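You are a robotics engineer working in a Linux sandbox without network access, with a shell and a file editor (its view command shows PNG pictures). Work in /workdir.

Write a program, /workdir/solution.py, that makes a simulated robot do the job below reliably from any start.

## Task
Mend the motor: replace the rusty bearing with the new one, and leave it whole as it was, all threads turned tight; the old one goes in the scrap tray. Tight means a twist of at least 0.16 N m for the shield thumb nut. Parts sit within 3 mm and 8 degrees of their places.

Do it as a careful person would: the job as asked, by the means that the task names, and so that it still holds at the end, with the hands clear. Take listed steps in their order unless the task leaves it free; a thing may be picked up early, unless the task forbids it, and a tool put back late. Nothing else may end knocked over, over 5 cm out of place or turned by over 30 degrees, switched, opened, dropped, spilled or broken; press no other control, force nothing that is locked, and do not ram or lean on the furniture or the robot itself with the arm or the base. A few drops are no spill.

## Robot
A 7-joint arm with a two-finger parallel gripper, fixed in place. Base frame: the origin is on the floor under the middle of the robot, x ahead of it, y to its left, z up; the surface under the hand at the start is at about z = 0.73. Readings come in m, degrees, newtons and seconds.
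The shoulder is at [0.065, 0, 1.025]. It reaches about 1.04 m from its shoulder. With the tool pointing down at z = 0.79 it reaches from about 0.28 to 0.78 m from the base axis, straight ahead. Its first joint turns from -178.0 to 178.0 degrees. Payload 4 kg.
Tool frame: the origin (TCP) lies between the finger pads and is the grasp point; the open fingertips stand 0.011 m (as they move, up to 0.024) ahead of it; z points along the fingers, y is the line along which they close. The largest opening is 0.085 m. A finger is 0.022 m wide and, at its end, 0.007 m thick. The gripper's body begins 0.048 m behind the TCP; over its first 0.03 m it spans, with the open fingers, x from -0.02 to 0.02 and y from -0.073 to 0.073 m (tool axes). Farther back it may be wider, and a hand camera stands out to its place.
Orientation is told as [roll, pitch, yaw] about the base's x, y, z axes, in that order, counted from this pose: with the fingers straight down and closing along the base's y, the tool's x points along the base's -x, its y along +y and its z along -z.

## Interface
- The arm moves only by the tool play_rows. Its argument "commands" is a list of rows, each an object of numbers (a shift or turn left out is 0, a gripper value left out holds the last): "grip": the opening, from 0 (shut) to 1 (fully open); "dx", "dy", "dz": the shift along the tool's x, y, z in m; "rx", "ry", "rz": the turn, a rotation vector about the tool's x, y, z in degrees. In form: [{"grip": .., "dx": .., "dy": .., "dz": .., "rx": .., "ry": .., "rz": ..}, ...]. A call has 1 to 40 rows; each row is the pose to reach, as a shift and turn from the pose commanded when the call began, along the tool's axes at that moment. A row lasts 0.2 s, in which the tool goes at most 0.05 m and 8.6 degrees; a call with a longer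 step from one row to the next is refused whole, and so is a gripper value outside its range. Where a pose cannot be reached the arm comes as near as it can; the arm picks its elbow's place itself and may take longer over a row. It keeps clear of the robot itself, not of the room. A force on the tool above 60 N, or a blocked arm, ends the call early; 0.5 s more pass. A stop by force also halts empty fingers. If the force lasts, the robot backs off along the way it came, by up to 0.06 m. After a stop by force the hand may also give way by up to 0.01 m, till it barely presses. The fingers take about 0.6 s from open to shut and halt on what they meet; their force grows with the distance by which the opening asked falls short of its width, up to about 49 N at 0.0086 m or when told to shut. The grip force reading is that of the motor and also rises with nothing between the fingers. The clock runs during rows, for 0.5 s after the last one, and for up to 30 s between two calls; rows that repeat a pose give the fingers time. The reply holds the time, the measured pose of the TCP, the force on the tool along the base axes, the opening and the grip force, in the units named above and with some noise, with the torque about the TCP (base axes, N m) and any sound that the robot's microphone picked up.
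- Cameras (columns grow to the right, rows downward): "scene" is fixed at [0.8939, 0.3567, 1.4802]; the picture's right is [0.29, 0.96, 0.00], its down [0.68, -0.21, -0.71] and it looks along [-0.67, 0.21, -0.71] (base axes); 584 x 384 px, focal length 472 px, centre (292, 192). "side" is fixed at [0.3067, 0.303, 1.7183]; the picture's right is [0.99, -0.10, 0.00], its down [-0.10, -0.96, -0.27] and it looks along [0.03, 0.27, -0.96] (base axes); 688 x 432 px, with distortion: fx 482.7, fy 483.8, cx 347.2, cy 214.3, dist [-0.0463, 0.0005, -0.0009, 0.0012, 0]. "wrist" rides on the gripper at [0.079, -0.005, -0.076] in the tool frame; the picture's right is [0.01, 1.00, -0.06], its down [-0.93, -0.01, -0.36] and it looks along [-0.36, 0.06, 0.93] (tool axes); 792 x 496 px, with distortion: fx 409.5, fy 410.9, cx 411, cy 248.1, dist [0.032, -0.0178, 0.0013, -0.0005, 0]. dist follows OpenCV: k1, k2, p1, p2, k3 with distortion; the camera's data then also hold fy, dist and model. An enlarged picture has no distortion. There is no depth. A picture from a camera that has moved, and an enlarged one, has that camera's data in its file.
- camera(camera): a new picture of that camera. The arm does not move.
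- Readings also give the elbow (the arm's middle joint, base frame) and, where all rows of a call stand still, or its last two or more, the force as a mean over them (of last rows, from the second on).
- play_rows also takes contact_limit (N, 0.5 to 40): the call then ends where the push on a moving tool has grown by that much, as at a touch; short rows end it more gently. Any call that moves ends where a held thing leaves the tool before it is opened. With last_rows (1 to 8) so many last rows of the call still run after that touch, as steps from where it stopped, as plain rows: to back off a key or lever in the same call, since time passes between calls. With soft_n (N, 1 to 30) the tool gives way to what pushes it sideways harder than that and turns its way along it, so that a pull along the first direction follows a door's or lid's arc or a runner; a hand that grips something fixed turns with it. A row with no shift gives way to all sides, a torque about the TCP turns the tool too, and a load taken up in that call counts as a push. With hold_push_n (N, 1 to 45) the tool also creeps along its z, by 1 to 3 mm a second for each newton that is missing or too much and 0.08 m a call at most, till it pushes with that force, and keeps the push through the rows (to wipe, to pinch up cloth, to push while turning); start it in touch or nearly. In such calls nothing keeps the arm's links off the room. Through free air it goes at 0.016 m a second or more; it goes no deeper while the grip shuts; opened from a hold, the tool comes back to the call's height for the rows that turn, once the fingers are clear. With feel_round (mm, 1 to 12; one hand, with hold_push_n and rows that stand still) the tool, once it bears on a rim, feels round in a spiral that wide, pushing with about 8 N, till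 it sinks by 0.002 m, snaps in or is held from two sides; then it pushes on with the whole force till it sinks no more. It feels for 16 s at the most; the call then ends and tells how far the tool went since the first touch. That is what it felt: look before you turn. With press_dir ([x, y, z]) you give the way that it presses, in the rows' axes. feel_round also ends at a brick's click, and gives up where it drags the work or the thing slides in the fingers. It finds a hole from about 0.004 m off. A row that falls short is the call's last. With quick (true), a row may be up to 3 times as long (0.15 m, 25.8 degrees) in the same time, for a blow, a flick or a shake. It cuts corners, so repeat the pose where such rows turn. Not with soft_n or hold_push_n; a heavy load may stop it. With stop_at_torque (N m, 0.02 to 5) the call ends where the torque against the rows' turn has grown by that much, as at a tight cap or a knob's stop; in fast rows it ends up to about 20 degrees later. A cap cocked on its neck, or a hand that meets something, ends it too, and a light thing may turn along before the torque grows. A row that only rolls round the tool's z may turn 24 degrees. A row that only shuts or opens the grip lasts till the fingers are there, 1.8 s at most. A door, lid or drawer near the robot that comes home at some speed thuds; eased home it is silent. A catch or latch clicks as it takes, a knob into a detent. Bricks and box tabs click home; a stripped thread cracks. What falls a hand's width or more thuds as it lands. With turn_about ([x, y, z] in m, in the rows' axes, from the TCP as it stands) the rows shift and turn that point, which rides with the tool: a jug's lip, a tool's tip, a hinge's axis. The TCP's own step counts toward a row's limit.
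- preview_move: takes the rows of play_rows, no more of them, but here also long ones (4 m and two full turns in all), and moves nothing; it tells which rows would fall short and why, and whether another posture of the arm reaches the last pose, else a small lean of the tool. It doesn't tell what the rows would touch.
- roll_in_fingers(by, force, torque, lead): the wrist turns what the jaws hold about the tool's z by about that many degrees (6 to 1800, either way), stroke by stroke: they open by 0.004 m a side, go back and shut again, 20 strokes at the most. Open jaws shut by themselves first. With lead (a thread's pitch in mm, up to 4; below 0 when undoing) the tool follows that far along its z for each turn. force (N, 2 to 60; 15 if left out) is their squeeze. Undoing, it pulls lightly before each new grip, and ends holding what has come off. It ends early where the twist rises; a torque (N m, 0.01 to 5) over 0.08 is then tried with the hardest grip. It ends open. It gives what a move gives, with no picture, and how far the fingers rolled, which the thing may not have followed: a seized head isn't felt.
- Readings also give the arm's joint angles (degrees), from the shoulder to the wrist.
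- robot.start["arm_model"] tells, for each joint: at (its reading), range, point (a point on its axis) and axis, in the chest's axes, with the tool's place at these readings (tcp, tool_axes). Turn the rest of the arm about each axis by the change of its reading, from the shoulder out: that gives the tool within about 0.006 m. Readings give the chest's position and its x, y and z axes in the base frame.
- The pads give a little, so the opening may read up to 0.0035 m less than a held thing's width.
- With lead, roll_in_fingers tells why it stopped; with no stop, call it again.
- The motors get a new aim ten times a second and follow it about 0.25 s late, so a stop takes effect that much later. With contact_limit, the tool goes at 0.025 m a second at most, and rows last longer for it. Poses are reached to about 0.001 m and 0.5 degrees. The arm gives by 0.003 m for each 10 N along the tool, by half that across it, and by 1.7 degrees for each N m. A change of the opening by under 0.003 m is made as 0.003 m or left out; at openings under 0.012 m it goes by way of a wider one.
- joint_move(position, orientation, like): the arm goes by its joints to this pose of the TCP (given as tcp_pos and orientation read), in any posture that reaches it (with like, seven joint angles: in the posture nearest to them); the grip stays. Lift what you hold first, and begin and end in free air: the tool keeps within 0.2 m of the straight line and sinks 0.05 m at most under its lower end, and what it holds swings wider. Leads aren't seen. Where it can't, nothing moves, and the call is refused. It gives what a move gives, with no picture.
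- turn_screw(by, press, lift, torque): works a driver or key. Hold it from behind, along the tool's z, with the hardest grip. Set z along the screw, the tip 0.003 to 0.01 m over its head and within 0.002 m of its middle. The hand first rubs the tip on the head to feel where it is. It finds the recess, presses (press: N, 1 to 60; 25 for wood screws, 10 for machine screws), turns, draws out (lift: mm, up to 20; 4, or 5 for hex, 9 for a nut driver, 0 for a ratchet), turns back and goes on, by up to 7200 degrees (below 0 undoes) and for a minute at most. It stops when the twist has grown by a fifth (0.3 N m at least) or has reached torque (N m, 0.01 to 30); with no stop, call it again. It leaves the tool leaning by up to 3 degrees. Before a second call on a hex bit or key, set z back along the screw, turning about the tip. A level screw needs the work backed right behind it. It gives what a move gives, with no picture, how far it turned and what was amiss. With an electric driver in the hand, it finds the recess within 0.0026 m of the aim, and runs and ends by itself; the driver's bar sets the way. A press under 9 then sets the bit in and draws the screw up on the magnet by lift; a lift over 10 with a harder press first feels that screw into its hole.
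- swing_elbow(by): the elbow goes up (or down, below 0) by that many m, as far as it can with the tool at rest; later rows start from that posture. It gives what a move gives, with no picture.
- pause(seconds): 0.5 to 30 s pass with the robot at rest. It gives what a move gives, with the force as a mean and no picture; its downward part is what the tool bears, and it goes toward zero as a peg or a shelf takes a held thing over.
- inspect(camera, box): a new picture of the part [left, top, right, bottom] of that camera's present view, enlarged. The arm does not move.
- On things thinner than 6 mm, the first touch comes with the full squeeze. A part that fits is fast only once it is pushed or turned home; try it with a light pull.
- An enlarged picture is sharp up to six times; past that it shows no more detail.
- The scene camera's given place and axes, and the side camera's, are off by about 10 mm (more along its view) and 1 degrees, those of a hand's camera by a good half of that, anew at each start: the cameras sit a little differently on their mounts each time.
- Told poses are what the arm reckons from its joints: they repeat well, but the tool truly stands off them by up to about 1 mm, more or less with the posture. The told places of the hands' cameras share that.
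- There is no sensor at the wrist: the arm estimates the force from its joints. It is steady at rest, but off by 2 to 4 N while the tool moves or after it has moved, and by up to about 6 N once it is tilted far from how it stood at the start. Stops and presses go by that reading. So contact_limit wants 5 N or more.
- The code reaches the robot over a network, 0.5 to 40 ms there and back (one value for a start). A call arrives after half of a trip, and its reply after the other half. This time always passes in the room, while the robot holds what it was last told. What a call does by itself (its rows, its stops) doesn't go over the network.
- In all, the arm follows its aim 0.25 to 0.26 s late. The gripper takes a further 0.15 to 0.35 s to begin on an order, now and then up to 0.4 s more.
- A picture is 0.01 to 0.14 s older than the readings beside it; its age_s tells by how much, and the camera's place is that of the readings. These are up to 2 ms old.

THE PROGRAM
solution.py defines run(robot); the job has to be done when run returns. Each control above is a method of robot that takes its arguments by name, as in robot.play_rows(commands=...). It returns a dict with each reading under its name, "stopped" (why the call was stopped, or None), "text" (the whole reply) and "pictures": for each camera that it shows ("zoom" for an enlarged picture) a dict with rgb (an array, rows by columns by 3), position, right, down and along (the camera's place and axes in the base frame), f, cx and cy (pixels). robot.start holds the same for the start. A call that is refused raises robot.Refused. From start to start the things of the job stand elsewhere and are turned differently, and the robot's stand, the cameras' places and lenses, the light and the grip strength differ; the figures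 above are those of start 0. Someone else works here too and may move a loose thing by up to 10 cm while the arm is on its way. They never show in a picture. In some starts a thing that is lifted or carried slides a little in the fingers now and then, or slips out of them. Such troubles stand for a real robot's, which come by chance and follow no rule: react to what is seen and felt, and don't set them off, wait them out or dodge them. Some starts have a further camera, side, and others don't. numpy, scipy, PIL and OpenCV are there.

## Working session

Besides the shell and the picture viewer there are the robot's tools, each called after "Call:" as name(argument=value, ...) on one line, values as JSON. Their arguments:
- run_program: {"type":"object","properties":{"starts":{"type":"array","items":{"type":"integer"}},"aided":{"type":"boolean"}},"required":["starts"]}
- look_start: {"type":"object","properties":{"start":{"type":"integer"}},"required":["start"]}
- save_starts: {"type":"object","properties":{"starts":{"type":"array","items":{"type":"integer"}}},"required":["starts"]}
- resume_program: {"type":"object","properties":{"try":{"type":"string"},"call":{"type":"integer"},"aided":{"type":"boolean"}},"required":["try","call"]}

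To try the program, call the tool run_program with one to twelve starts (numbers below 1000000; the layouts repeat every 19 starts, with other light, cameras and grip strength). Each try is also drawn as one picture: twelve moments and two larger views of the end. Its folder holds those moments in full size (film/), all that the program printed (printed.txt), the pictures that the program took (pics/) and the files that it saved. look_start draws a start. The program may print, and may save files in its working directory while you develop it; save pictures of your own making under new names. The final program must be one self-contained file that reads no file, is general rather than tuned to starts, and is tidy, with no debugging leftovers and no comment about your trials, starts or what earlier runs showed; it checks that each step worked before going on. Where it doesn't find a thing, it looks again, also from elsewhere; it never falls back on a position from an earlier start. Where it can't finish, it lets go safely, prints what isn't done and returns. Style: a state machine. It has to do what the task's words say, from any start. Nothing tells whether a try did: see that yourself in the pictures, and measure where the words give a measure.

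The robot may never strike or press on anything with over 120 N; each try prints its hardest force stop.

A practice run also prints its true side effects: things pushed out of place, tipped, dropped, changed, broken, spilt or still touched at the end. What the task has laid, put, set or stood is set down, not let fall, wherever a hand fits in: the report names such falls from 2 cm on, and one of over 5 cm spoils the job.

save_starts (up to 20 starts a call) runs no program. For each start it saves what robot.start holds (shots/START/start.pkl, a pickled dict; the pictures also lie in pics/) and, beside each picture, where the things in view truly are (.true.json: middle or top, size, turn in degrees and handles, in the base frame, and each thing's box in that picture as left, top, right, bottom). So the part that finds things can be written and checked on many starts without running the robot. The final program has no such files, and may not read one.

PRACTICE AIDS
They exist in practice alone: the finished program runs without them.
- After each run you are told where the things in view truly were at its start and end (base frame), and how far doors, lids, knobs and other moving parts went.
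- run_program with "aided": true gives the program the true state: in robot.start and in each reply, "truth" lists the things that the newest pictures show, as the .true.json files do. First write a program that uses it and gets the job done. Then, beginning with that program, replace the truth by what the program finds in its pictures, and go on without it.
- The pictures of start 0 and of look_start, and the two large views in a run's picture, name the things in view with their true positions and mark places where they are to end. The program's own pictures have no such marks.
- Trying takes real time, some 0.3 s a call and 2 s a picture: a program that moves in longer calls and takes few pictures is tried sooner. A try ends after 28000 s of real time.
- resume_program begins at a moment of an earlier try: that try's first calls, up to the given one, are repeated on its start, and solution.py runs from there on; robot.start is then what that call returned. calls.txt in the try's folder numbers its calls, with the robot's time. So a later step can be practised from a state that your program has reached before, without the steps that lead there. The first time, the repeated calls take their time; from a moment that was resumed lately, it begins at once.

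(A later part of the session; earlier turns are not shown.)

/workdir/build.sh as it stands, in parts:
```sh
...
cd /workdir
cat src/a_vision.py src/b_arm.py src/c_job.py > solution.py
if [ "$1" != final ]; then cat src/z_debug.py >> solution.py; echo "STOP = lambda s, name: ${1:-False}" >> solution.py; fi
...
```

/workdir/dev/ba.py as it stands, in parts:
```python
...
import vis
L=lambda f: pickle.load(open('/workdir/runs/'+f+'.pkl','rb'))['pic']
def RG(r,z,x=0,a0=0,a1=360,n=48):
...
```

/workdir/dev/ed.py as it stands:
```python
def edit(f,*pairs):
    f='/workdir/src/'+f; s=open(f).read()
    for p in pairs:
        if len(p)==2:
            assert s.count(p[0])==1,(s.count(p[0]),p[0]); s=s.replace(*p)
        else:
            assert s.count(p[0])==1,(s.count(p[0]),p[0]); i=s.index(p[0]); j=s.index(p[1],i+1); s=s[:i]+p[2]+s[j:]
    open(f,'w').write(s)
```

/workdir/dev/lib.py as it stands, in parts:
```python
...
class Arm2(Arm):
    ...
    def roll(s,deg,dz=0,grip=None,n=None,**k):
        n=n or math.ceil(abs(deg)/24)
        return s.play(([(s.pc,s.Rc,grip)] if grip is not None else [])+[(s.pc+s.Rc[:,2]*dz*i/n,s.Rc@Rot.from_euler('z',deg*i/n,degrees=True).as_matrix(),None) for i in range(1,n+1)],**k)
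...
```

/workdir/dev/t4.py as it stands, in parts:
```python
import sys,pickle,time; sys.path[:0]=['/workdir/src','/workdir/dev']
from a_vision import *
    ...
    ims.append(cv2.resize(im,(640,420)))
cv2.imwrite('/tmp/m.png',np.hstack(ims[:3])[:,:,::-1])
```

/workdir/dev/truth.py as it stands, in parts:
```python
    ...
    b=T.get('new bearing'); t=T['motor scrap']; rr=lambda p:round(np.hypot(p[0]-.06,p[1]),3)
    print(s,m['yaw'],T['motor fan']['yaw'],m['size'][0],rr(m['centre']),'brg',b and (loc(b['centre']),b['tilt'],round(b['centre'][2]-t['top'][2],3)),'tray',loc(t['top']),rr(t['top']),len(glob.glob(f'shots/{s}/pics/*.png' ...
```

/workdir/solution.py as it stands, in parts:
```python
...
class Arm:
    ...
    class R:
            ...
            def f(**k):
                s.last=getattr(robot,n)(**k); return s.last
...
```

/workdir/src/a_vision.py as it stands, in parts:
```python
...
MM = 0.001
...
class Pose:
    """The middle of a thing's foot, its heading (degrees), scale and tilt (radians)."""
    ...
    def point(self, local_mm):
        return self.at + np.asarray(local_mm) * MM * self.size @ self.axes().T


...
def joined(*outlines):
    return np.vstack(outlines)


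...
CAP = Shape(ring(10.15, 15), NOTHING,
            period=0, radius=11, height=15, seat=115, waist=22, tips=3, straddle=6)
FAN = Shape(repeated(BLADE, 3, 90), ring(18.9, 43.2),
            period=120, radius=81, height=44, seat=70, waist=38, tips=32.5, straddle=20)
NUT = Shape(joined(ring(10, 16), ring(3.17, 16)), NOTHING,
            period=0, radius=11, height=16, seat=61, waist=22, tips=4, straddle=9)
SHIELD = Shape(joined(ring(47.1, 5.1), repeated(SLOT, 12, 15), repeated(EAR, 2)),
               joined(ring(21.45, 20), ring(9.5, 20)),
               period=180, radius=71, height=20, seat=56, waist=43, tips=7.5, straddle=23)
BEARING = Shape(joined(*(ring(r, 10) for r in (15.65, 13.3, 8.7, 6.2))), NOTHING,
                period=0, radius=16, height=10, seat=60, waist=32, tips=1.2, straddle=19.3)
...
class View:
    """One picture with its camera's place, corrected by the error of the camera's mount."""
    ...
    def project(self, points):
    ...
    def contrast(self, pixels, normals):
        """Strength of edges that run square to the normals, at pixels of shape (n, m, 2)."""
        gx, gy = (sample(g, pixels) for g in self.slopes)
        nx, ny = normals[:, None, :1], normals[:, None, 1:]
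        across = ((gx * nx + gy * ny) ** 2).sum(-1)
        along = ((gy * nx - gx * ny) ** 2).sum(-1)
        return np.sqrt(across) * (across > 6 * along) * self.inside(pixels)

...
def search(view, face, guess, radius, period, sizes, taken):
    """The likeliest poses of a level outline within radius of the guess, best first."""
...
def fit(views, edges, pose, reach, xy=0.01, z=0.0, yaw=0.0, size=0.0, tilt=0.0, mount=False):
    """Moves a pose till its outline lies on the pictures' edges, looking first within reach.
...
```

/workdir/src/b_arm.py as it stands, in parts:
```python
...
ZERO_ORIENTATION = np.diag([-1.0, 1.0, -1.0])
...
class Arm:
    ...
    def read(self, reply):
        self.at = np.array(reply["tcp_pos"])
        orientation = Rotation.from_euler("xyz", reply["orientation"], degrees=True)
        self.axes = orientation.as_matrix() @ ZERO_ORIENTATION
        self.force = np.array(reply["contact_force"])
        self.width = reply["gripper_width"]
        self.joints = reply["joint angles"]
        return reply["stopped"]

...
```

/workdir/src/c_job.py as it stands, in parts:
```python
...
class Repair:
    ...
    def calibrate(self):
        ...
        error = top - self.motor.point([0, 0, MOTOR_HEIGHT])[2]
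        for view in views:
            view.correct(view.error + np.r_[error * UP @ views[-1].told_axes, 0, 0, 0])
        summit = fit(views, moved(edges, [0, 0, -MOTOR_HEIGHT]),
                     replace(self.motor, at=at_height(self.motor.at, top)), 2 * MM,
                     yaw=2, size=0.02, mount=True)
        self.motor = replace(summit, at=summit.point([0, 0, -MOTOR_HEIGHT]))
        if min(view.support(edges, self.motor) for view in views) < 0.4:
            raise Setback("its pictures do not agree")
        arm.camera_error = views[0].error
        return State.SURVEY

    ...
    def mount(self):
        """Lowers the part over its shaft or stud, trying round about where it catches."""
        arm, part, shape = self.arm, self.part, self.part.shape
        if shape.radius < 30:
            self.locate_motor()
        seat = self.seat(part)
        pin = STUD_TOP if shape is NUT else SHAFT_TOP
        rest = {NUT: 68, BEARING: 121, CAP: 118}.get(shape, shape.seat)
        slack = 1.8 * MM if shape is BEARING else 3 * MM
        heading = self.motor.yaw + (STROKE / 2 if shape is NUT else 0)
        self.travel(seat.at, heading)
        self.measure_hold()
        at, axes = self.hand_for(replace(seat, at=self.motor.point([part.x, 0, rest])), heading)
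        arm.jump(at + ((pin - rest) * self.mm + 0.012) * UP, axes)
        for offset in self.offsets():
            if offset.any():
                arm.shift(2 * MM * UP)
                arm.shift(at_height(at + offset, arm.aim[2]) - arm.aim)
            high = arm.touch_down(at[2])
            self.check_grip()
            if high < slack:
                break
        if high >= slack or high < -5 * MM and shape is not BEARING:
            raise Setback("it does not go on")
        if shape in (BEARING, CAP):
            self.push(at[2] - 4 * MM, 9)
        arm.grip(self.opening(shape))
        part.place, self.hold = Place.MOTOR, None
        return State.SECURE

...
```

Call:
resume_program(try="014_start6", call=168)

```text
start 6: the program ran to its end; ended at 471 s after 38 calls; force stops 0; side effects: none; picture: runs/015_start6/film.png
truly, at the start (base frame, m): new bearing middle [0.525, 0.51, 0.748], turned 4.0 degrees; motor end shield middle [0.361, 0.596, 0.81], turned 4.0 degrees; motor fan middle [0.36, 0.603, 0.837], turned 4.0 degrees; shield thumb nut middle [0.422, 0.601, 0.814], turned -16.0 degrees; shaft cap middle [0.361, 0.596, 0.867], turned 4.0 degrees; motor scrap top [0.657, 0.526, 0.748], turned -69.0 degrees
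truly, at the end (base frame, m): new bearing middle [0.525, 0.51, 0.748], turned 4.0 degrees; motor end shield middle [0.156, 0.649, 0.754], turned 5.0 degrees; motor fan middle [0.192, 0.483, 0.766], turned 4.0 degrees; shield thumb nut middle [0.073, 0.525, 0.751], turned -162.0 degrees; shaft cap middle [0.081, 0.461, 0.751], turned 5.0 degrees; rusty bearing middle [0.361, 0.596, 0.834], turned 5.0 degrees; motor scrap top [0.657, 0.526, 0.748], turned -69.0 degrees; fan motor middle [0.361, 0.596, 0.806], turned 5.0 degrees; motor job board middle [0.362, 0.586, 0.737], turned 4.0 degrees; motor leaflet middle [0.268, 0.883, 0.864], turned 12.0 degrees; scrap tray middle [0.657, 0.526, 0.755], turned -69.0 degrees
11.7 Tz -0.12 0.0324 j3 0.2 
pull 433.1 361.0,596.3,829.2 lag 7.5 o 0.2,0.1,-175.2 F 0.7,4.4,-12.3 Tz -0.12 0.0324 j3 0.2 
pull 434.0 360.6,596.5,830.1 lag 8.6 o 0.3,0.1,-175.2 F 1.1,5.4,-13.2 Tz -0.12 0.0324 j3 0.2 
pull 434.9 360.7,596.2,831.6 lag 9.1 o 0.5,0.0,-175.2 F 0.6,3.7,-13.4 Tz -0.16 0.0324 j3 0.2 
pull 435.8 360.8,595.8,832.8 lag 9.9 o 0.5,0.0,-175.2 F 1.0,3.9,-13.4 Tz -0.17 0.0324 j3 0.3 
pull 436.7 360.8,595.8,833.1 lag 11.6 o 0.5,0.0,-175.2 F 1.5,4.9,-14.3 Tz -0.17 0.0324 j3 0.3 
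pull 437.6 360.9,596.0,833.6 lag 13.1 o 0.5,0.0,-175.2 F 1.8,5.4,-14.4 Tz -0.18 0.0324 j3 0.3 
pull 438.5 360.6,596.0,834.3 lag 14.4 o 0.6,-0.1,-175.2 F 1.9,5.7,-14.6 Tz -0.16 0.0324 j3 0.3 
pre 440.5 360.5,595.9,834.3 lag 3.0 o 0.1,0.2,-175.2 F -0.2,1.9,-7.1 Tz -0.17 0.0324 j3 0.3 
twist 442.6 360.8,596.3,836.8 lag 0.5 o 0.1,0.1,-175.2 F 0.0,0.8,-1.2 Tz 0.04 0.0324 j3 0.3 
pre 443.5 360.8,596.3,836.8 lag 2.5 o 0.1,0.0,-175.2 F 0.5,2.0,-4.3 Tz 0.02 0.0324 j3 0.3 
twist 445.6 360.9,596.1,838.7 lag 0.6 o 0.0,0.1,-175.3 F 1.1,1.1,-1.4 Tz 0.03 0.0324 j3 0.4 
lean 451.8 355.3,586.0,927.5 lag 0.2 o 0.2,29.9,-116.5 F 0.9,0.6,0.2 Tz 0.07 0.0452 j3 -37.9 
down 455.9 355.8,586.2,837.6 lag 0.1 o 0.1,29.9,-116.5 F 1.4,1.1,0.3 Tz 0.31 0.0452 j3 -25.8 
pull 458.5 355.9,586.1,837.6 lag 2.1 o 0.2,29.9,-116.6 F 2.0,1.4,-4.0 Tz 0.3 0.0324 j3 -25.9 
pull 459.4 355.9,586.2,837.7 lag 4.0 o 0.1,29.7,-116.5 F 1.7,1.5,-9.0 Tz 0.3 0.0324 j3 -26.3 
pull 460.3 355.9,586.2,837.8 lag 5.9 o 0.1,29.4,-116.6 F 1.4,1.0,-13.0 Tz 0.31 0.0324 j3 -26.7 
pull 461.2 355.9,586.2,839.2 lag 6.5 o 0.1,29.4,-116.6 F 1.4,1.1,-13.6 Tz 0.36 0.0324 j3 -27.0 
pull 462.1 355.9,586.3,841.4 lag 6.3 o 0.1,29.4,-116.6 F 1.2,0.4,-14.0 Tz 0.26 0.0324 j3 -27.3 
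pull 463.0 355.8,586.3,843.7 lag 6.0 o 0.1,29.4,-116.6 F 0.8,0.5,-13.9 Tz 0.3 0.0324 j3 -27.6 
pull 463.9 355.9,586.3,845.7 lag 6.0 o 0.1,29.4,-116.6 F 0.6,0.4,-14.2 Tz 0.2 0.0324 j3 -27.9 
pull 464.8 355.7,585.8,852.2 lag 1.5 o 0.1,29.5,-116.6 F 1.3,1.7,-13.4 Tz 0.29 0.0324 j3 -28.6 
roll 469.8 356.1,586.3,932.3 lag -0.1 o -29.9,-3.2,147.8 F 0.6,1.0,-0.9 Tz 0.13 0.0452 j3 -2.1 
swing 470.6 355.7,586.0,931.9 lag 0.3 o -29.8,-3.0,148.1 F 0.9,0.9,-0.8 Tz 0.15 0.0452 j3 -2.1 
0, -97.8]
elbow: [0.1782, 0.2081, 1.3709]
out of reach, approached as far as the arm can: row 1
chest position: [0.0001, 0.0001, 1.0246]
chest axes: [[1.0, 0.0, 0.0], [0.0, 1.0, 0.0], [0.0, 0.0, 1.0]]
still 471.3 355.7,586.1,931.9 lag 0.3 o -29.8,-3.0,148.1 F 0.9,1.0,-0.8 Tz 0.13 0.0452 j3 -2.1
```

```bash
cd /workdir && grep -v ' \. ' runs/014_start4/log.txt | grep -v 'STATE choose' | cut -c6-175 | sed 's/|0.0,0.0)/)/g; s/measure_hold/hold/; s/  */ /g'
```

```text
 0.0 p0 STATE find_motor 0
 3.6 p3 find_motor (313.9,430.3,740.0|-2.5|1.0419)
 3.6 p3 STATE calibrate 5
 32.5 p15 calibrate (302.9,433.3,746.3|-2.7|1.0229) err 3.7,-5.3,-7.3,1.4,1.0,0.6 twist 0.1 true [([0.303, 0.433, 0.81], -3.0, 1.025, [0.746, 0.873])]
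 32.5 p15 STATE survey 33
 40.2 p17 survey tray (586.2,326.7,767.3|12.8|1.0000) new (458.6,328.7,753.4|0.0|1.0229) spots ['-199.4,66.7', '126.1,-42.1', '122.9,25.8', '-175.1,-1
 40.2 p17 STATE take_off cap 40
 45.3 p19 locate_motor (302.7,433.5,746.3|-2.7|1.0229) [('303.0,433.0,810.0', -3.0, 0)]
 50.7 p21 hold foot 0.0,-0.0,26.9 seen -0.7,-0.2,28.4 axis -0.3,-0.1 [('303.0,433.0,871.0', -3.0, 0)]
 53.4 p21 STATE park cap 56
 55.1 p23 hold foot 0.0,-0.0,26.9 seen -0.7,-0.2,28.5 axis -0.3,0.1 [('395.0,300.0,912.0', -3.0, 0)]
 63.2 p24 STATE take_off fan 71
 68.0 p26 locate_motor (302.7,433.0,746.3|-2.6|1.0229) [('303.0,433.0,810.0', -3.0, 0)]
 73.4 p28 hold foot 0.5,-0.0,56.0 seen 0.2,0.2,56.1 axis -0.2,0.3 [('303.0,439.0,841.0', -3.0, 0)]
 78.3 p28 STATE park fan 94
 80.3 p30 hold foot 0.5,-0.0,56.0 seen -0.3,0.2,56.2 axis -0.3,0.3 [('123.0,340.0,927.0', -3.0, 0)]
 88.3 p31 STATE take_off second nut 107
 93.3 p33 locate_motor (302.8,433.1,746.3|-2.6|1.0229) [('303.0,433.0,810.0', -3.0, 0)]
 194.4 p35 hold foot 0.0,0.0,27.1 seen 0.1,-0.0,28.3 axis -0.3,-0.3 [('241.0,436.0,817.0', -3.0, 0), ('365.0,430.0,825.0', 10.0, 0)]
 196.7 p35 STATE park second nut 302
 200.1 p37 hold foot 0.0,0.0,27.1 seen 0.5,-0.1,28.2 axis -0.2,-0.2 [('241.0,436.0,817.0', -3.0, 0), ('427.0,454.0,911.0', -50.0, 0)]
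 208.1 p38 STATE take_off first nut 318
 211.8 p40 locate_motor (303.2,432.9,746.3|-2.7|1.0229) [('303.0,433.0,810.0', -3.0, 0)]
 312.9 p42 hold foot 0.0,0.0,27.2 seen 0.8,-0.1,29.3 axis -0.0,0.3 [('242.0,436.0,825.0', -17.0, 0), ('428.0,453.0,755.0', -50.0, 0)]
 315.3 p42 STATE park first nut 496
 318.9 p44 hold foot 0.0,0.0,27.2 seen 0.9,0.0,28.8 axis -0.3,0.1 [('428.0,386.0,910.0', -78.0, 0), ('428.0,453.0,755.0', -50.0, 0)]
 326.8 p45 STATE take_off shield 512
 331.5 p47 locate_motor (303.5,432.6,746.3|-2.4|1.0229) [('303.0,432.0,810.0', -3.0, 0)]
 338.0 p49 hold foot -0.4,0.0,29.4 seen -1.2,-0.1,30.2 axis 0.0,-0.0 [('303.0,433.0,814.0', -2.0, 0)]
 343.7 p49 STATE park shield 532
 345.6 p51 hold foot -0.4,0.0,29.4 seen -0.8,-0.4,30.3 axis 0.0,0.0 [('106.0,510.0,914.0', -2.0, 0)]
 353.2 p52 STATE take_off rusty bearing 546
 357.8 p54 locate_motor (303.7,432.5,746.3|-2.4|1.0229) [('303.0,432.0,810.0', -3.0, 0)]
 364.0 p56 hold foot 0.2,0.0,24.7 seen -1.9,-0.1,26.8 axis 0.0,0.2 [('303.0,432.0,813.0', -3.0, 0)]
 369.5 p56 STATE discard rusty bearing 566
 372.2 p57 locate_tray (587.6,325.6,767.3|13.2|1.0000) [('586.0,326.0,750.0', -167.0, None)]
 377.9 p59 hold foot 0.2,0.0,24.7 seen -2.0,-0.0,26.8 axis -0.0,0.2 [('588.0,325.0,910.0', 103.0, 0)]
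 391.8 p60 locate_tray (588.1,326.0,767.3|13.0|1.0000) [('586.0,326.0,750.0', -167.0, None)]
 391.8 p60 STATE fetch new bearing 587
 396.6 p63 locate (455.3,326.8,746.3|0.0|1.0229) heading -2.410702311185254 [('455.0,327.0,751.0', -3.0, 0)]
 401.9 p65 hold foot -0.1,-0.0,24.7 seen -2.0,-0.0,26.9 axis -0.1,0.0 [('455.0,326.0,751.0', -3.0, 0)]
 403.6 p65 STATE mount new bearing 598
 405.4 p67 locate_motor (303.3,431.3,746.3|-2.1|1.0229) [('303.0,431.0,810.0', -2.0, 0)]
 406.5 p69 hold foot -0.1,-0.0,24.7 seen -1.9,0.1,27.2 axis -0.0,0.1 [('303.0,432.0,910.0', -2.0, 0)]
 414.0 p69 STATE secure new bearing 613
 419.1 p69 touch_top 60.75
 445.6 p71 locate_motor (303.6,431.4,746.3|-2.1|1.0229) [('303.0,431.0,810.0', -2.0, 0)]
 445.6 p71 STATE fetch shield 658
 450.5 p74 locate (107.4,509.6,746.3|-2.4|1.0229) heading -2.4383488037024224 [('107.0,510.0,757.0', -3.0, 0)]
 456.1 p76 hold foot 0.0,0.0,29.6 seen -0.6,-0.5,30.4 axis -0.3,0.2 [('107.0,510.0,757.0', -3.0, 0)]
 457.9 p76 STATE mount shield 671
 459.8 p78 hold foot 0.0,0.0,29.6 seen -0.3,-0.2,30.4 axis -0.1,0.2 [('304.0,431.0,914.0', -3.0, 0)]
 467.4 p78 STATE secure shield 686
 472.2 p78 touch_top 0.04
 473.3 p78 STATE fetch first nut 692
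 477.5 p81 locate (427.6,385.6,746.3|-2.7|1.0229) heading -2.1025229633138567 [('427.0,385.0,755.0', -78.0, 0), ('428.0,453.0,755.0', -50.0, 0)]
 482.9 p83 hold foot -0.0,0.0,27.7 seen -0.1,-0.2,28.0 axis 0.2,0.1 [('427.0,386.0,755.0', -77.0, 0), ('428.0,453.0,755.0', -50.0, 0)]
 484.9 p83 STATE mount first nut 705
 486.5 p85 locate_motor (304.3,431.6,746.3|-2.1|1.0229) [('303.0,431.0,810.0', -2.0, 0)]
 490.2 p87 hold foot -0.0,0.0,27.7 seen -0.5,-0.2,27.9 axis 0.4,-0.1 [('243.0,434.0,913.0', -18.0, 0), ('428.0,453.0,755.0', -50.0, 0)]
 495.6 p87 STATE secure first nut 723
 609.3 p87 touch_top 0.39
 634.9 p87 touch_top 0.19
 636.8 p87 STATE fetch second nut 950
 642.6 p90 locate (428.4,453.4,746.3|-2.6|1.0229) heading -2.1439683907346048 [('428.0,453.0,755.0', -50.0, 0)]
 648.0 p92 hold foot 0.1,-0.0,27.7 seen 0.1,-0.1,28.1 axis -0.3,-0.1 [('428.0,453.0,755.0', -49.0, 0)]
 649.8 p92 STATE mount second nut 964
 651.5 p94 locate_motor (303.6,431.5,746.3|-2.1|1.0229) [('303.0,431.0,810.0', -2.0, 0)]
 655.9 p96 hold foot 0.1,-0.0,27.7 seen 0.1,-0.1,28.7 axis -0.3,-0.7 [('241.0,434.0,817.0', -125.0, 0), ('365.0,428.0,912.0', 11.0, 1)]
 661.8 p96 STATE secure second nut 986
 777.8 p96 touch_top 0.29
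 802.5 p96 touch_top 0.19
 806.4 p98 locate_motor (303.9,432.2,746.3|-1.8|1.0229) [('303.0,432.0,810.0', -2.0, 0)]
 806.4 p98 STATE fetch fan 1216
 812.2 p101 locate (122.9,333.9,746.3|-2.8|1.0229) heading -2.934093426622817 [('123.0,340.0,769.0', -3.0, 0)]
 817.9 p103 hold foot 0.4,-0.0,55.8 seen 0.3,-0.5,56.0 axis -0.2,0.3 [('123.0,340.0,769.0', -3.0, 0)]
 819.8 p103 STATE mount fan 1232
 822.1 p105 hold foot 0.4,-0.0,55.8 seen 0.2,-0.2,56.0 axis -0.2,0.3 [('305.0,439.0,926.0', -2.0, 0)]
 830.1 p105 STATE secure fan 1250
 834.6 p105 touch_top 0.16
 835.6 p105 STATE fetch cap 1256
 840.4 p108 locate (395.7,301.3,746.3|-2.7|1.0229) heading -1.8394498657054836 [('395.0,301.0,754.0', -3.0, 0)]
 845.6 p110 hold foot 0.0,-0.0,26.9 seen -1.0,-0.4,27.9 axis -0.2,0.2 [('396.0,301.0,754.0', -3.0, 0)]
 847.4 p110 STATE mount cap 1269
 849.0 p112 locate_motor (303.2,432.3,746.3|-1.9|1.0229) [('303.0,432.0,810.0', -2.0, 0)]
 849.9 p114 hold foot 0.0,-0.0,26.9 seen -1.2,-0.4,28.1 axis -0.2,0.3 [('303.0,432.0,912.0', -3.0, 0)]
 856.8 p114 STATE secure cap 1288
 861.4 p114 touch_top 0.97
 863.7 p114 STATE inspect 1298
 867.9 p115 locate_tray (588.2,325.8,767.3|13.0|1.0000) [('586.0,326.0,750.0', -167.0, None)]
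 871.2 p117 locate_motor (303.0,432.2,746.3|-1.8|1.0229) [('303.0,432.0,810.0', -2.0, 0)]
```

```bash
cd /workdir
cat > dev/rec.py <<'EOF'
import sys,pickle,glob,re; sys.path[:0]=['/workdir/src','/workdir/dev']
exec(''.join(open('/workdir/src/'+f).read() for f in('a_vision.py','b_arm.py','c_job.py')))
class Run:
    def __init__(s,name):
        s.d='/workdir/runs/'+name; s.R=pickle.load(open(s.d+'/rec.pkl','rb')); s.log=open(s.d+'/log.txt').read().split('\n')
        files=sorted((f for f in glob.glob(s.d+'/pics/*.png') if not f.split('/')[-1].startswith('000')),key=lambda f:int(f.split('/')[-1].split('_')[0]))
        s.P=[None]; last=s.R[0][2]
        for n,k,r in s.R[1:]:
            if isinstance(r,str): continue
            if n not in('camera','inspect'): last=r
            for p in r['pictures'].values(): s.P.append((p,files[len(s.P)-1] if len(s.P)<=len(files) else None,last))
        l=[x for x in s.log if ' err ' in x]
        s.err=np.array(eval(l[-1].split(' err ')[1].split()[0]))/1000 if l else np.zeros(6)
        s.motor=s.pose(l[-1]) if l else None
    def pose(s,line):
        a=re.search(r'\(([-\d.,]+)\|([-\d.]+)\|([-\d.]+)\|',line); return Pose(np.array(eval(a[1]))/1000,float(a[2]),float(a[3]))
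    def pic(s,i): p,f,_=s.P[i]; return {**p,'rgb':cv2.imread(f)[:,:,::-1].copy()}
    def view(s,i): return View(s.pic(i),s.err)
    def tool(s,i):
        l=s.P[i][2]; return np.array(l['tcp_pos']),Rotation.from_euler('xyz',l['orientation'],degrees=True).as_matrix()@ZERO_ORIENTATION
    def lines(s,key):
        part=state=None
        for x in s.log:
            m=re.search(r'STATE (\w+) (.*) \d+$',x)
            if m: state,part=m[1],m[2]
            elif key in x and ' . ' not in x and 'SETBACK' not in x: yield int(re.search(r' p(\d+)',x)[1]),state,part,x
SH={'cap':CAP,'fan':FAN,'first nut':NUT,'second nut':NUT,'shield':SHIELD,'rusty bearing':BEARING,'new bearing':BEARING}
def draw(v,items,w=440,text=''):
    im=v.rgb.astype(np.uint8).copy()
    for e,p,c in items:
        for u in v.project(p.point(e[:,:3])): cv2.circle(im,tuple(np.clip(u*16,-1e5,1e5).astype(int)),28,c,-1,cv2.LINE_AA,4)
    im=cv2.resize(im,(w,w*496//792),interpolation=cv2.INTER_AREA); cv2.putText(im,text,(4,14),0,.45,(255,255,0),1); return im
def sheet(ims,cols):
    ims=ims+[ims[0]*0]*(-len(ims)%cols); cv2.imwrite('/tmp/m.png',np.vstack([np.hstack(ims[i:i+cols]) for i in range(0,len(ims),cols)])[:,:,::-1])
EOF
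cat > dev/t5.py <<'EOF'
from rec import *
from scipy.signal import find_peaks
ims=[]
for n in sorted(glob.glob('/workdir/runs/014*')):
    r=Run(n.split('/')[-1]); print(n[-8:],len(r.P),len(glob.glob(n+'/pics/*.png')),[x for x in r.log if ' err ' in x][0][28:])
    for i,st,part,x in r.lines('measure_hold'):
        if st not in('take_off','fetch') or ('nut' in part and st=='take_off') or r.P[i][1] is None: continue
        at,ax=r.tool(i); foot=np.array(eval(x.split('foot ')[1].split()[0]))/1000
        sh=SH[part]; P=Pose(at+ax@foot,0,r.motor.size); v=r.view(i)
        out=[]
        rs=np.arange(2,23,.05); a=np.radians(np.arange(0,360,5.))
        pts=np.stack([rs[None]*np.cos(a)[:,None],rs[None]*np.sin(a)[:,None],0*rs[None]*a[:,None]+sh.height],-1)
        E=joined(sh.face,sh.detail); P=fit([v],E,P,MM) if sh.period==0 else P
        px=v.project(P.point(pts)); t=np.roll(px[:,200],-1,0)-np.roll(px[:,200],1,0); t/=np.linalg.norm(t,axis=1)[:,None]
        c=np.sqrt(v.contrast(px,np.c_[-t[:,1],t[:,0]])).mean(0)
        pk=find_peaks(c,height=.6,prominence=.25)[0]
        print('  ',part,st[:1],' '.join('%.2f(%.1f)'%(rs[k],c[k]) for k in pk))
        if n.endswith('t4'): ims.append(draw(v,[],400,part))
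sheet(ims,4)
EOF
cd dev; python3 t5.py; cd ..; sed -n '/STATE mount cap/,/STATE inspect/p' runs/014_start4/log.txt | cut -c20-130; sed -n '/STATE mount new/,/STATE fetch shield/p' runs/014_start4/log.txt | cut -c20-120 | awk 'NR>6&&NR<26 || NR>36'
```

```text
4_start1 48 50  (83.0,636.8,751.3|14.9|1.0221|0.0,0.0) err 0.2,0.9,-10.3,13.1,1.2,3.6 twist 0.0 true [([0.083, 0.636, 0.815], 15.0, 1.025, [0.751, 0.878])]
   cap t 10.05(4.9) 11.50(0.8) 12.55(0.6) 14.20(0.7)
   fan t 2.40(1.9) 6.45(2.9) 13.45(0.7) 18.45(4.6) 22.45(0.9)
   shield t 9.70(6.4) 21.55(4.9)
4_start2 43 45  (451.5,468.7,739.5|-8.3|1.0136|0.0,0.0) err 3.6,-0.2,0.8,-3.9,-9.0,13.6 twist 0.3 true [([0.451, 0.468, 0.803], -8.0, 1.0125, [0.74, 0.865])]
   cap t 9.95(5.1) 11.70(0.9) 13.70(0.8)
   fan t 6.20(3.4) 18.45(5.2)
_start29 55 57  (320.7,-491.8,748.1|-104.6|0.9612|0.0,0.0) err -0.7,-0.6,-8.3,-2.1,-4.3,-7.1 twist -0.1 true [([0.321, -0.492, 0.808], -105.0, 0.9625, [0.749, 0.868])]
   cap t 9.95(5.0) 11.50(1.2) 13.35(0.9)
   fan t 6.05(2.9) 15.05(0.7) 18.35(5.0)
   shield t 9.55(6.4) 21.40(5.1)
   rusty bearing t 5.70(0.8) 6.05(1.2) 8.30(1.7) 9.05(1.0) 12.30(1.6) 13.05(3.4) 15.50(2.8) 16.30(1.0) 19.20(1.1)
4_start3 30 32  (378.1,449.2,750.0|-2.7|1.0294|0.0,0.0) err 0.2,-2.1,5.9,-13.8,-10.6,-5.1 twist 0.2 true [([0.378, 0.449, 0.814], -3.0, 1.03125, [0.75, 0.878])]
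   cap t 10.05(4.9) 11.60(0.6)
   fan t 6.35(3.3) 18.65(4.5)
4_start4 118 120  (302.9,433.3,746.3|-2.7|1.0229|0.0,0.0) err 3.7,-5.3,-7.3,1.4,1.0,0.6 twist 0.1 true [([0.303, 0.433, 0.81], -3.0, 1.025, [0.746, 0.873])]
   cap t 9.95(4.8) 11.65(0.8)
   fan t 6.05(3.6) 18.45(5.1) 20.50(0.8) 21.95(0.9)
   shield t 5.30(0.7) 9.40(6.3) 21.20(5.1)
   rusty bearing t 5.55(0.7) 7.95(0.9) 8.70(1.8) 12.50(3.1) 14.90(1.1) 15.75(2.1) 18.75(0.9) 20.80(0.9)
   new bearing f 5.80(5.9) 8.40(4.6) 9.15(2.0) 12.00(2.6) 12.85(5.4) 15.40(5.2) 17.15(0.8)
   shield f 9.45(7.5) 21.25(4.0)
   first nut f 3.25(8.5) 9.95(8.1) 11.55(1.3)
   second nut f 3.25(8.8) 9.95(8.2) 11.55(1.3)
   fan f 5.95(7.0) 18.70(4.0) 21.80(0.9)
   cap f 10.00(6.0) 11.70(0.9) 13.40(0.6)
4_start6 51 53  (361.1,596.5,743.0|4.6|1.0164|0.0,0.0) err -6.4,-1.8,-3.9,-5.2,4.1,7.2 twist -0.3 true [([0.361, 0.596, 0.806], 4.0, 1.0125, [0.743, 0.869])]
   cap t 9.95(4.2) 11.55(0.7) 13.60(0.7)
   fan t 6.10(2.9) 18.40(4.6) 22.15(0.9)
   shield t 2.65(0.6) 9.55(6.3) 21.45(4.9)
   rusty bearing t 6.15(1.1) 8.40(1.4) 9.25(0.7) 12.90(2.6) 15.55(2.2) 16.40(0.9) 17.70(0.8) 19.30(0.6) 20.90(0.7)
ATE mount cap 1269
  . joint 0 303.5,432.1,931.0 o 0.0,0.1,178.2 F 0.1,-0.5,-3.7 w 22.3 97.4 j3 -1   
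locate_motor (303.2,432.3,746.3|-1.9|1.0229|0.0,0.0) [('303.0,432.0,810.0', -2.0, 0)]
  . joint 0 303.7,431.9,931.3 o 0.0,0.1,178.1 F 0.0,-0.4,-3.6 w 22.3 97.8 j3 -1   
measure_hold foot 0.0,-0.0,26.9 seen -1.2,-0.4,28.1 axis -0.2,0.3 [('303.0,432.0,912.0', -3.0, 0)]
  . joint 0 303.6,431.9,912.1 o 0.0,0.0,178.1 F -0.1,-0.5,-1.5 w 22.3 97.7 j3 -1   
  . play_ 3 303.7,432.0,900.1 o 0.0,0.0,178.1 F -0.4,-0.8,-1.3 w 22.3 98.0 j3 -1   
  . play_ 11 303.5,431.9,891.4 o 0.0,0.0,178.1 F -0.9,-0.1,-1.5 w 22.3 98.3 j3 -1 stopped in row 9: the force o
  . play_ 2 303.6,432.1,891.1 o -0.1,0.1,178.1 F -1.7,-1.7,4.7 w 22.3 98.1 j3 -1   
  . play_ 1 303.6,432.1,891.3 o 0.0,0.1,178.1 F -1.0,-0.4,0.0 w 22.3 98.0 j3 -1   
  . play_ 1 303.6,432.2,890.7 o 0.0,0.0,178.1 F -0.4,0.5,-3.0 w 34.3 0.0 j3 -1   
ATE secure cap 1288
  . play_ 1 303.7,432.2,911.1 o -0.1,0.1,178.1 F -1.0,0.3,-2.9 w 34.3 0.0 j3 -1   
  . play_ 1 303.7,432.2,911.1 o -0.1,0.1,178.1 F -1.0,0.3,-2.8 w 6.7 0.0 j3 -1   
  . joint 0 303.6,432.2,911.1 o -0.1,0.1,178.2 F -1.0,0.3,-2.9 w 6.7 0.1 j3 -1   
  . play_ 12 303.4,432.2,904.1 o 0.0,0.1,178.2 F -0.3,-0.8,-0.9 w 6.7 0.1 j3 -1 stopped in row 7: the force on 
touch_top 0.97
  . play_ 2 303.4,432.2,903.8 o -0.1,0.1,178.2 F -1.0,-2.0,4.9 w 7.2 0.6 j3 -1   
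  . play_ 1 303.4,432.2,904.1 o 0.0,0.1,178.2 F -0.1,-0.3,-1.1 w 7.2 0.0 j3 -1   
  . play_ 1 303.0,431.6,928.1 o -0.1,0.1,178.1 F -0.5,0.0,-2.3 w 6.7 0.0 j3 -1   
ATE choose cap 1298
ATE inspect  1298
  . play_ 2 303.3,431.6,900.6 o 0.1,0.0,178.1 F -1.1,0.3,-3.3 w 32.9 97.1 j3 -1   
  . play_ 11 303.4,431.7,894.6 o 0.1,0.1,178.1 F -1.0,0.7,-3.6 w 32.9 98.0 j3 -1 stopped in row 6: th
  . play_ 2 303.4,431.7,894.5 o 0.0,0.1,178.1 F -1.8,-1.0,2.1 w 32.9 98.2 j3 -1   
  . play_ 3 303.5,431.6,892.9 o 0.0,0.1,178.1 F -2.4,-2.9,7.4 w 32.9 97.5 j3 -1   
  . play_ 1 303.5,431.7,893.1 o 0.0,0.1,178.1 F -1.0,-0.4,-2.1 w 32.9 97.4 j3 -1   
  . play_ 1 303.5,431.6,893.0 o 0.0,0.1,178.1 F -1.0,-0.4,-2.7 w 45.1 0.2 j3 -1   
ATE secure new bearing 613
  . play_ 1 303.7,431.7,910.6 o 0.0,0.1,178.1 F -0.9,0.5,-2.2 w 45.1 0.0 j3 -1   
  . play_ 1 303.7,431.8,910.6 o 0.0,0.1,178.1 F -1.0,0.4,-2.2 w 19.9 0.0 j3 -1   
  . joint 0 303.5,431.8,909.6 o 0.0,0.1,178.1 F -0.8,0.7,-1.9 w 19.9 0.0 j3 -1   
  . play_ 13 302.9,431.0,902.6 o 0.0,0.1,178.1 F -0.8,-0.2,-0.4 w 19.9 0.1 j3 -1 stopped in row 4: th
  . play_ 38 303.5,431.8,902.6 o 0.0,0.1,178.1 F -0.5,-0.4,-1.4 w 19.9 0.1 j3 -1 stopped in row 4: th
touch_top 60.75
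  . play_ 2 303.5,431.8,902.4 o -0.1,0.2,178.1 F -1.4,-2.1,5.6 w 19.9 0.2 j3 -1   
  . play_ 3 303.5,431.9,902.2 o -0.1,0.2,178.1 F -2.3,-3.9,12.4 w 20.4 1.4 j3 -1   
  . play_ 3 303.1,431.5,900.5 o -0.3,0.3,178.1 F -2.6,-3.5,16.5 w 20.4 1.4 j3 -1   
  . play_ 3 303.3,431.8,898.4 o -0.4,0.3,178.1 F -2.4,-4.5,19.8 w 20.4 3.1 j3 -1   
  . play_ 3 303.1,431.5,895.2 o -0.5,0.4,178.1 F -2.2,-3.9,19.4 w 20.4 2.2 j3 -1   
  . play_ 3 303.3,431.6,891.1 o -0.5,0.4,178.1 F -2.2,-3.7,19.5 w 20.4 2.4 j3 -1   
  . play_ 3 303.1,431.3,843.0 o -0.7,0.5,178.0 F -0.9,-1.1,18.1 w 19.9 1.0 j3 -1   
  . play_ 3 303.1,431.5,841.8 o -0.7,0.6,178.0 F -1.3,-2.2,22.9 w 20.4 2.1 j3 -1   
  . play_ 3 303.1,431.6,841.8 o -0.7,0.6,178.0 F -2.3,-4.1,30.3 w 20.4 2.7 j3 -1   
  . play_ 2 303.2,431.5,842.2 o 0.0,0.1,178.1 F -0.7,-0.1,-1.2 w 19.9 0.0 j3 -1   
  . play_ 3 303.1,431.8,928.8 o -0.1,0.1,178.1 F -0.3,0.7,-1.6 w 19.9 0.0 j3 -1   
  . play_ 1 303.2,431.8,928.6 o 0.0,0.1,178.1 F -0.3,0.5,-1.5 w 85.2 0.1 j3 -1   
  . joint 0 303.2,431.8,928.6 o 0.0,0.1,178.1 F -0.2,0.5,-1.5 w 85.2 0.0 j3 -1   
locate_motor (303.6,431.4,746.3|-2.1|1.0229|0.0,0.0) [('303.0,431.0,810.0', -2.0, 0)]
ATE choose new bearing 658
ATE fetch shield 658
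```

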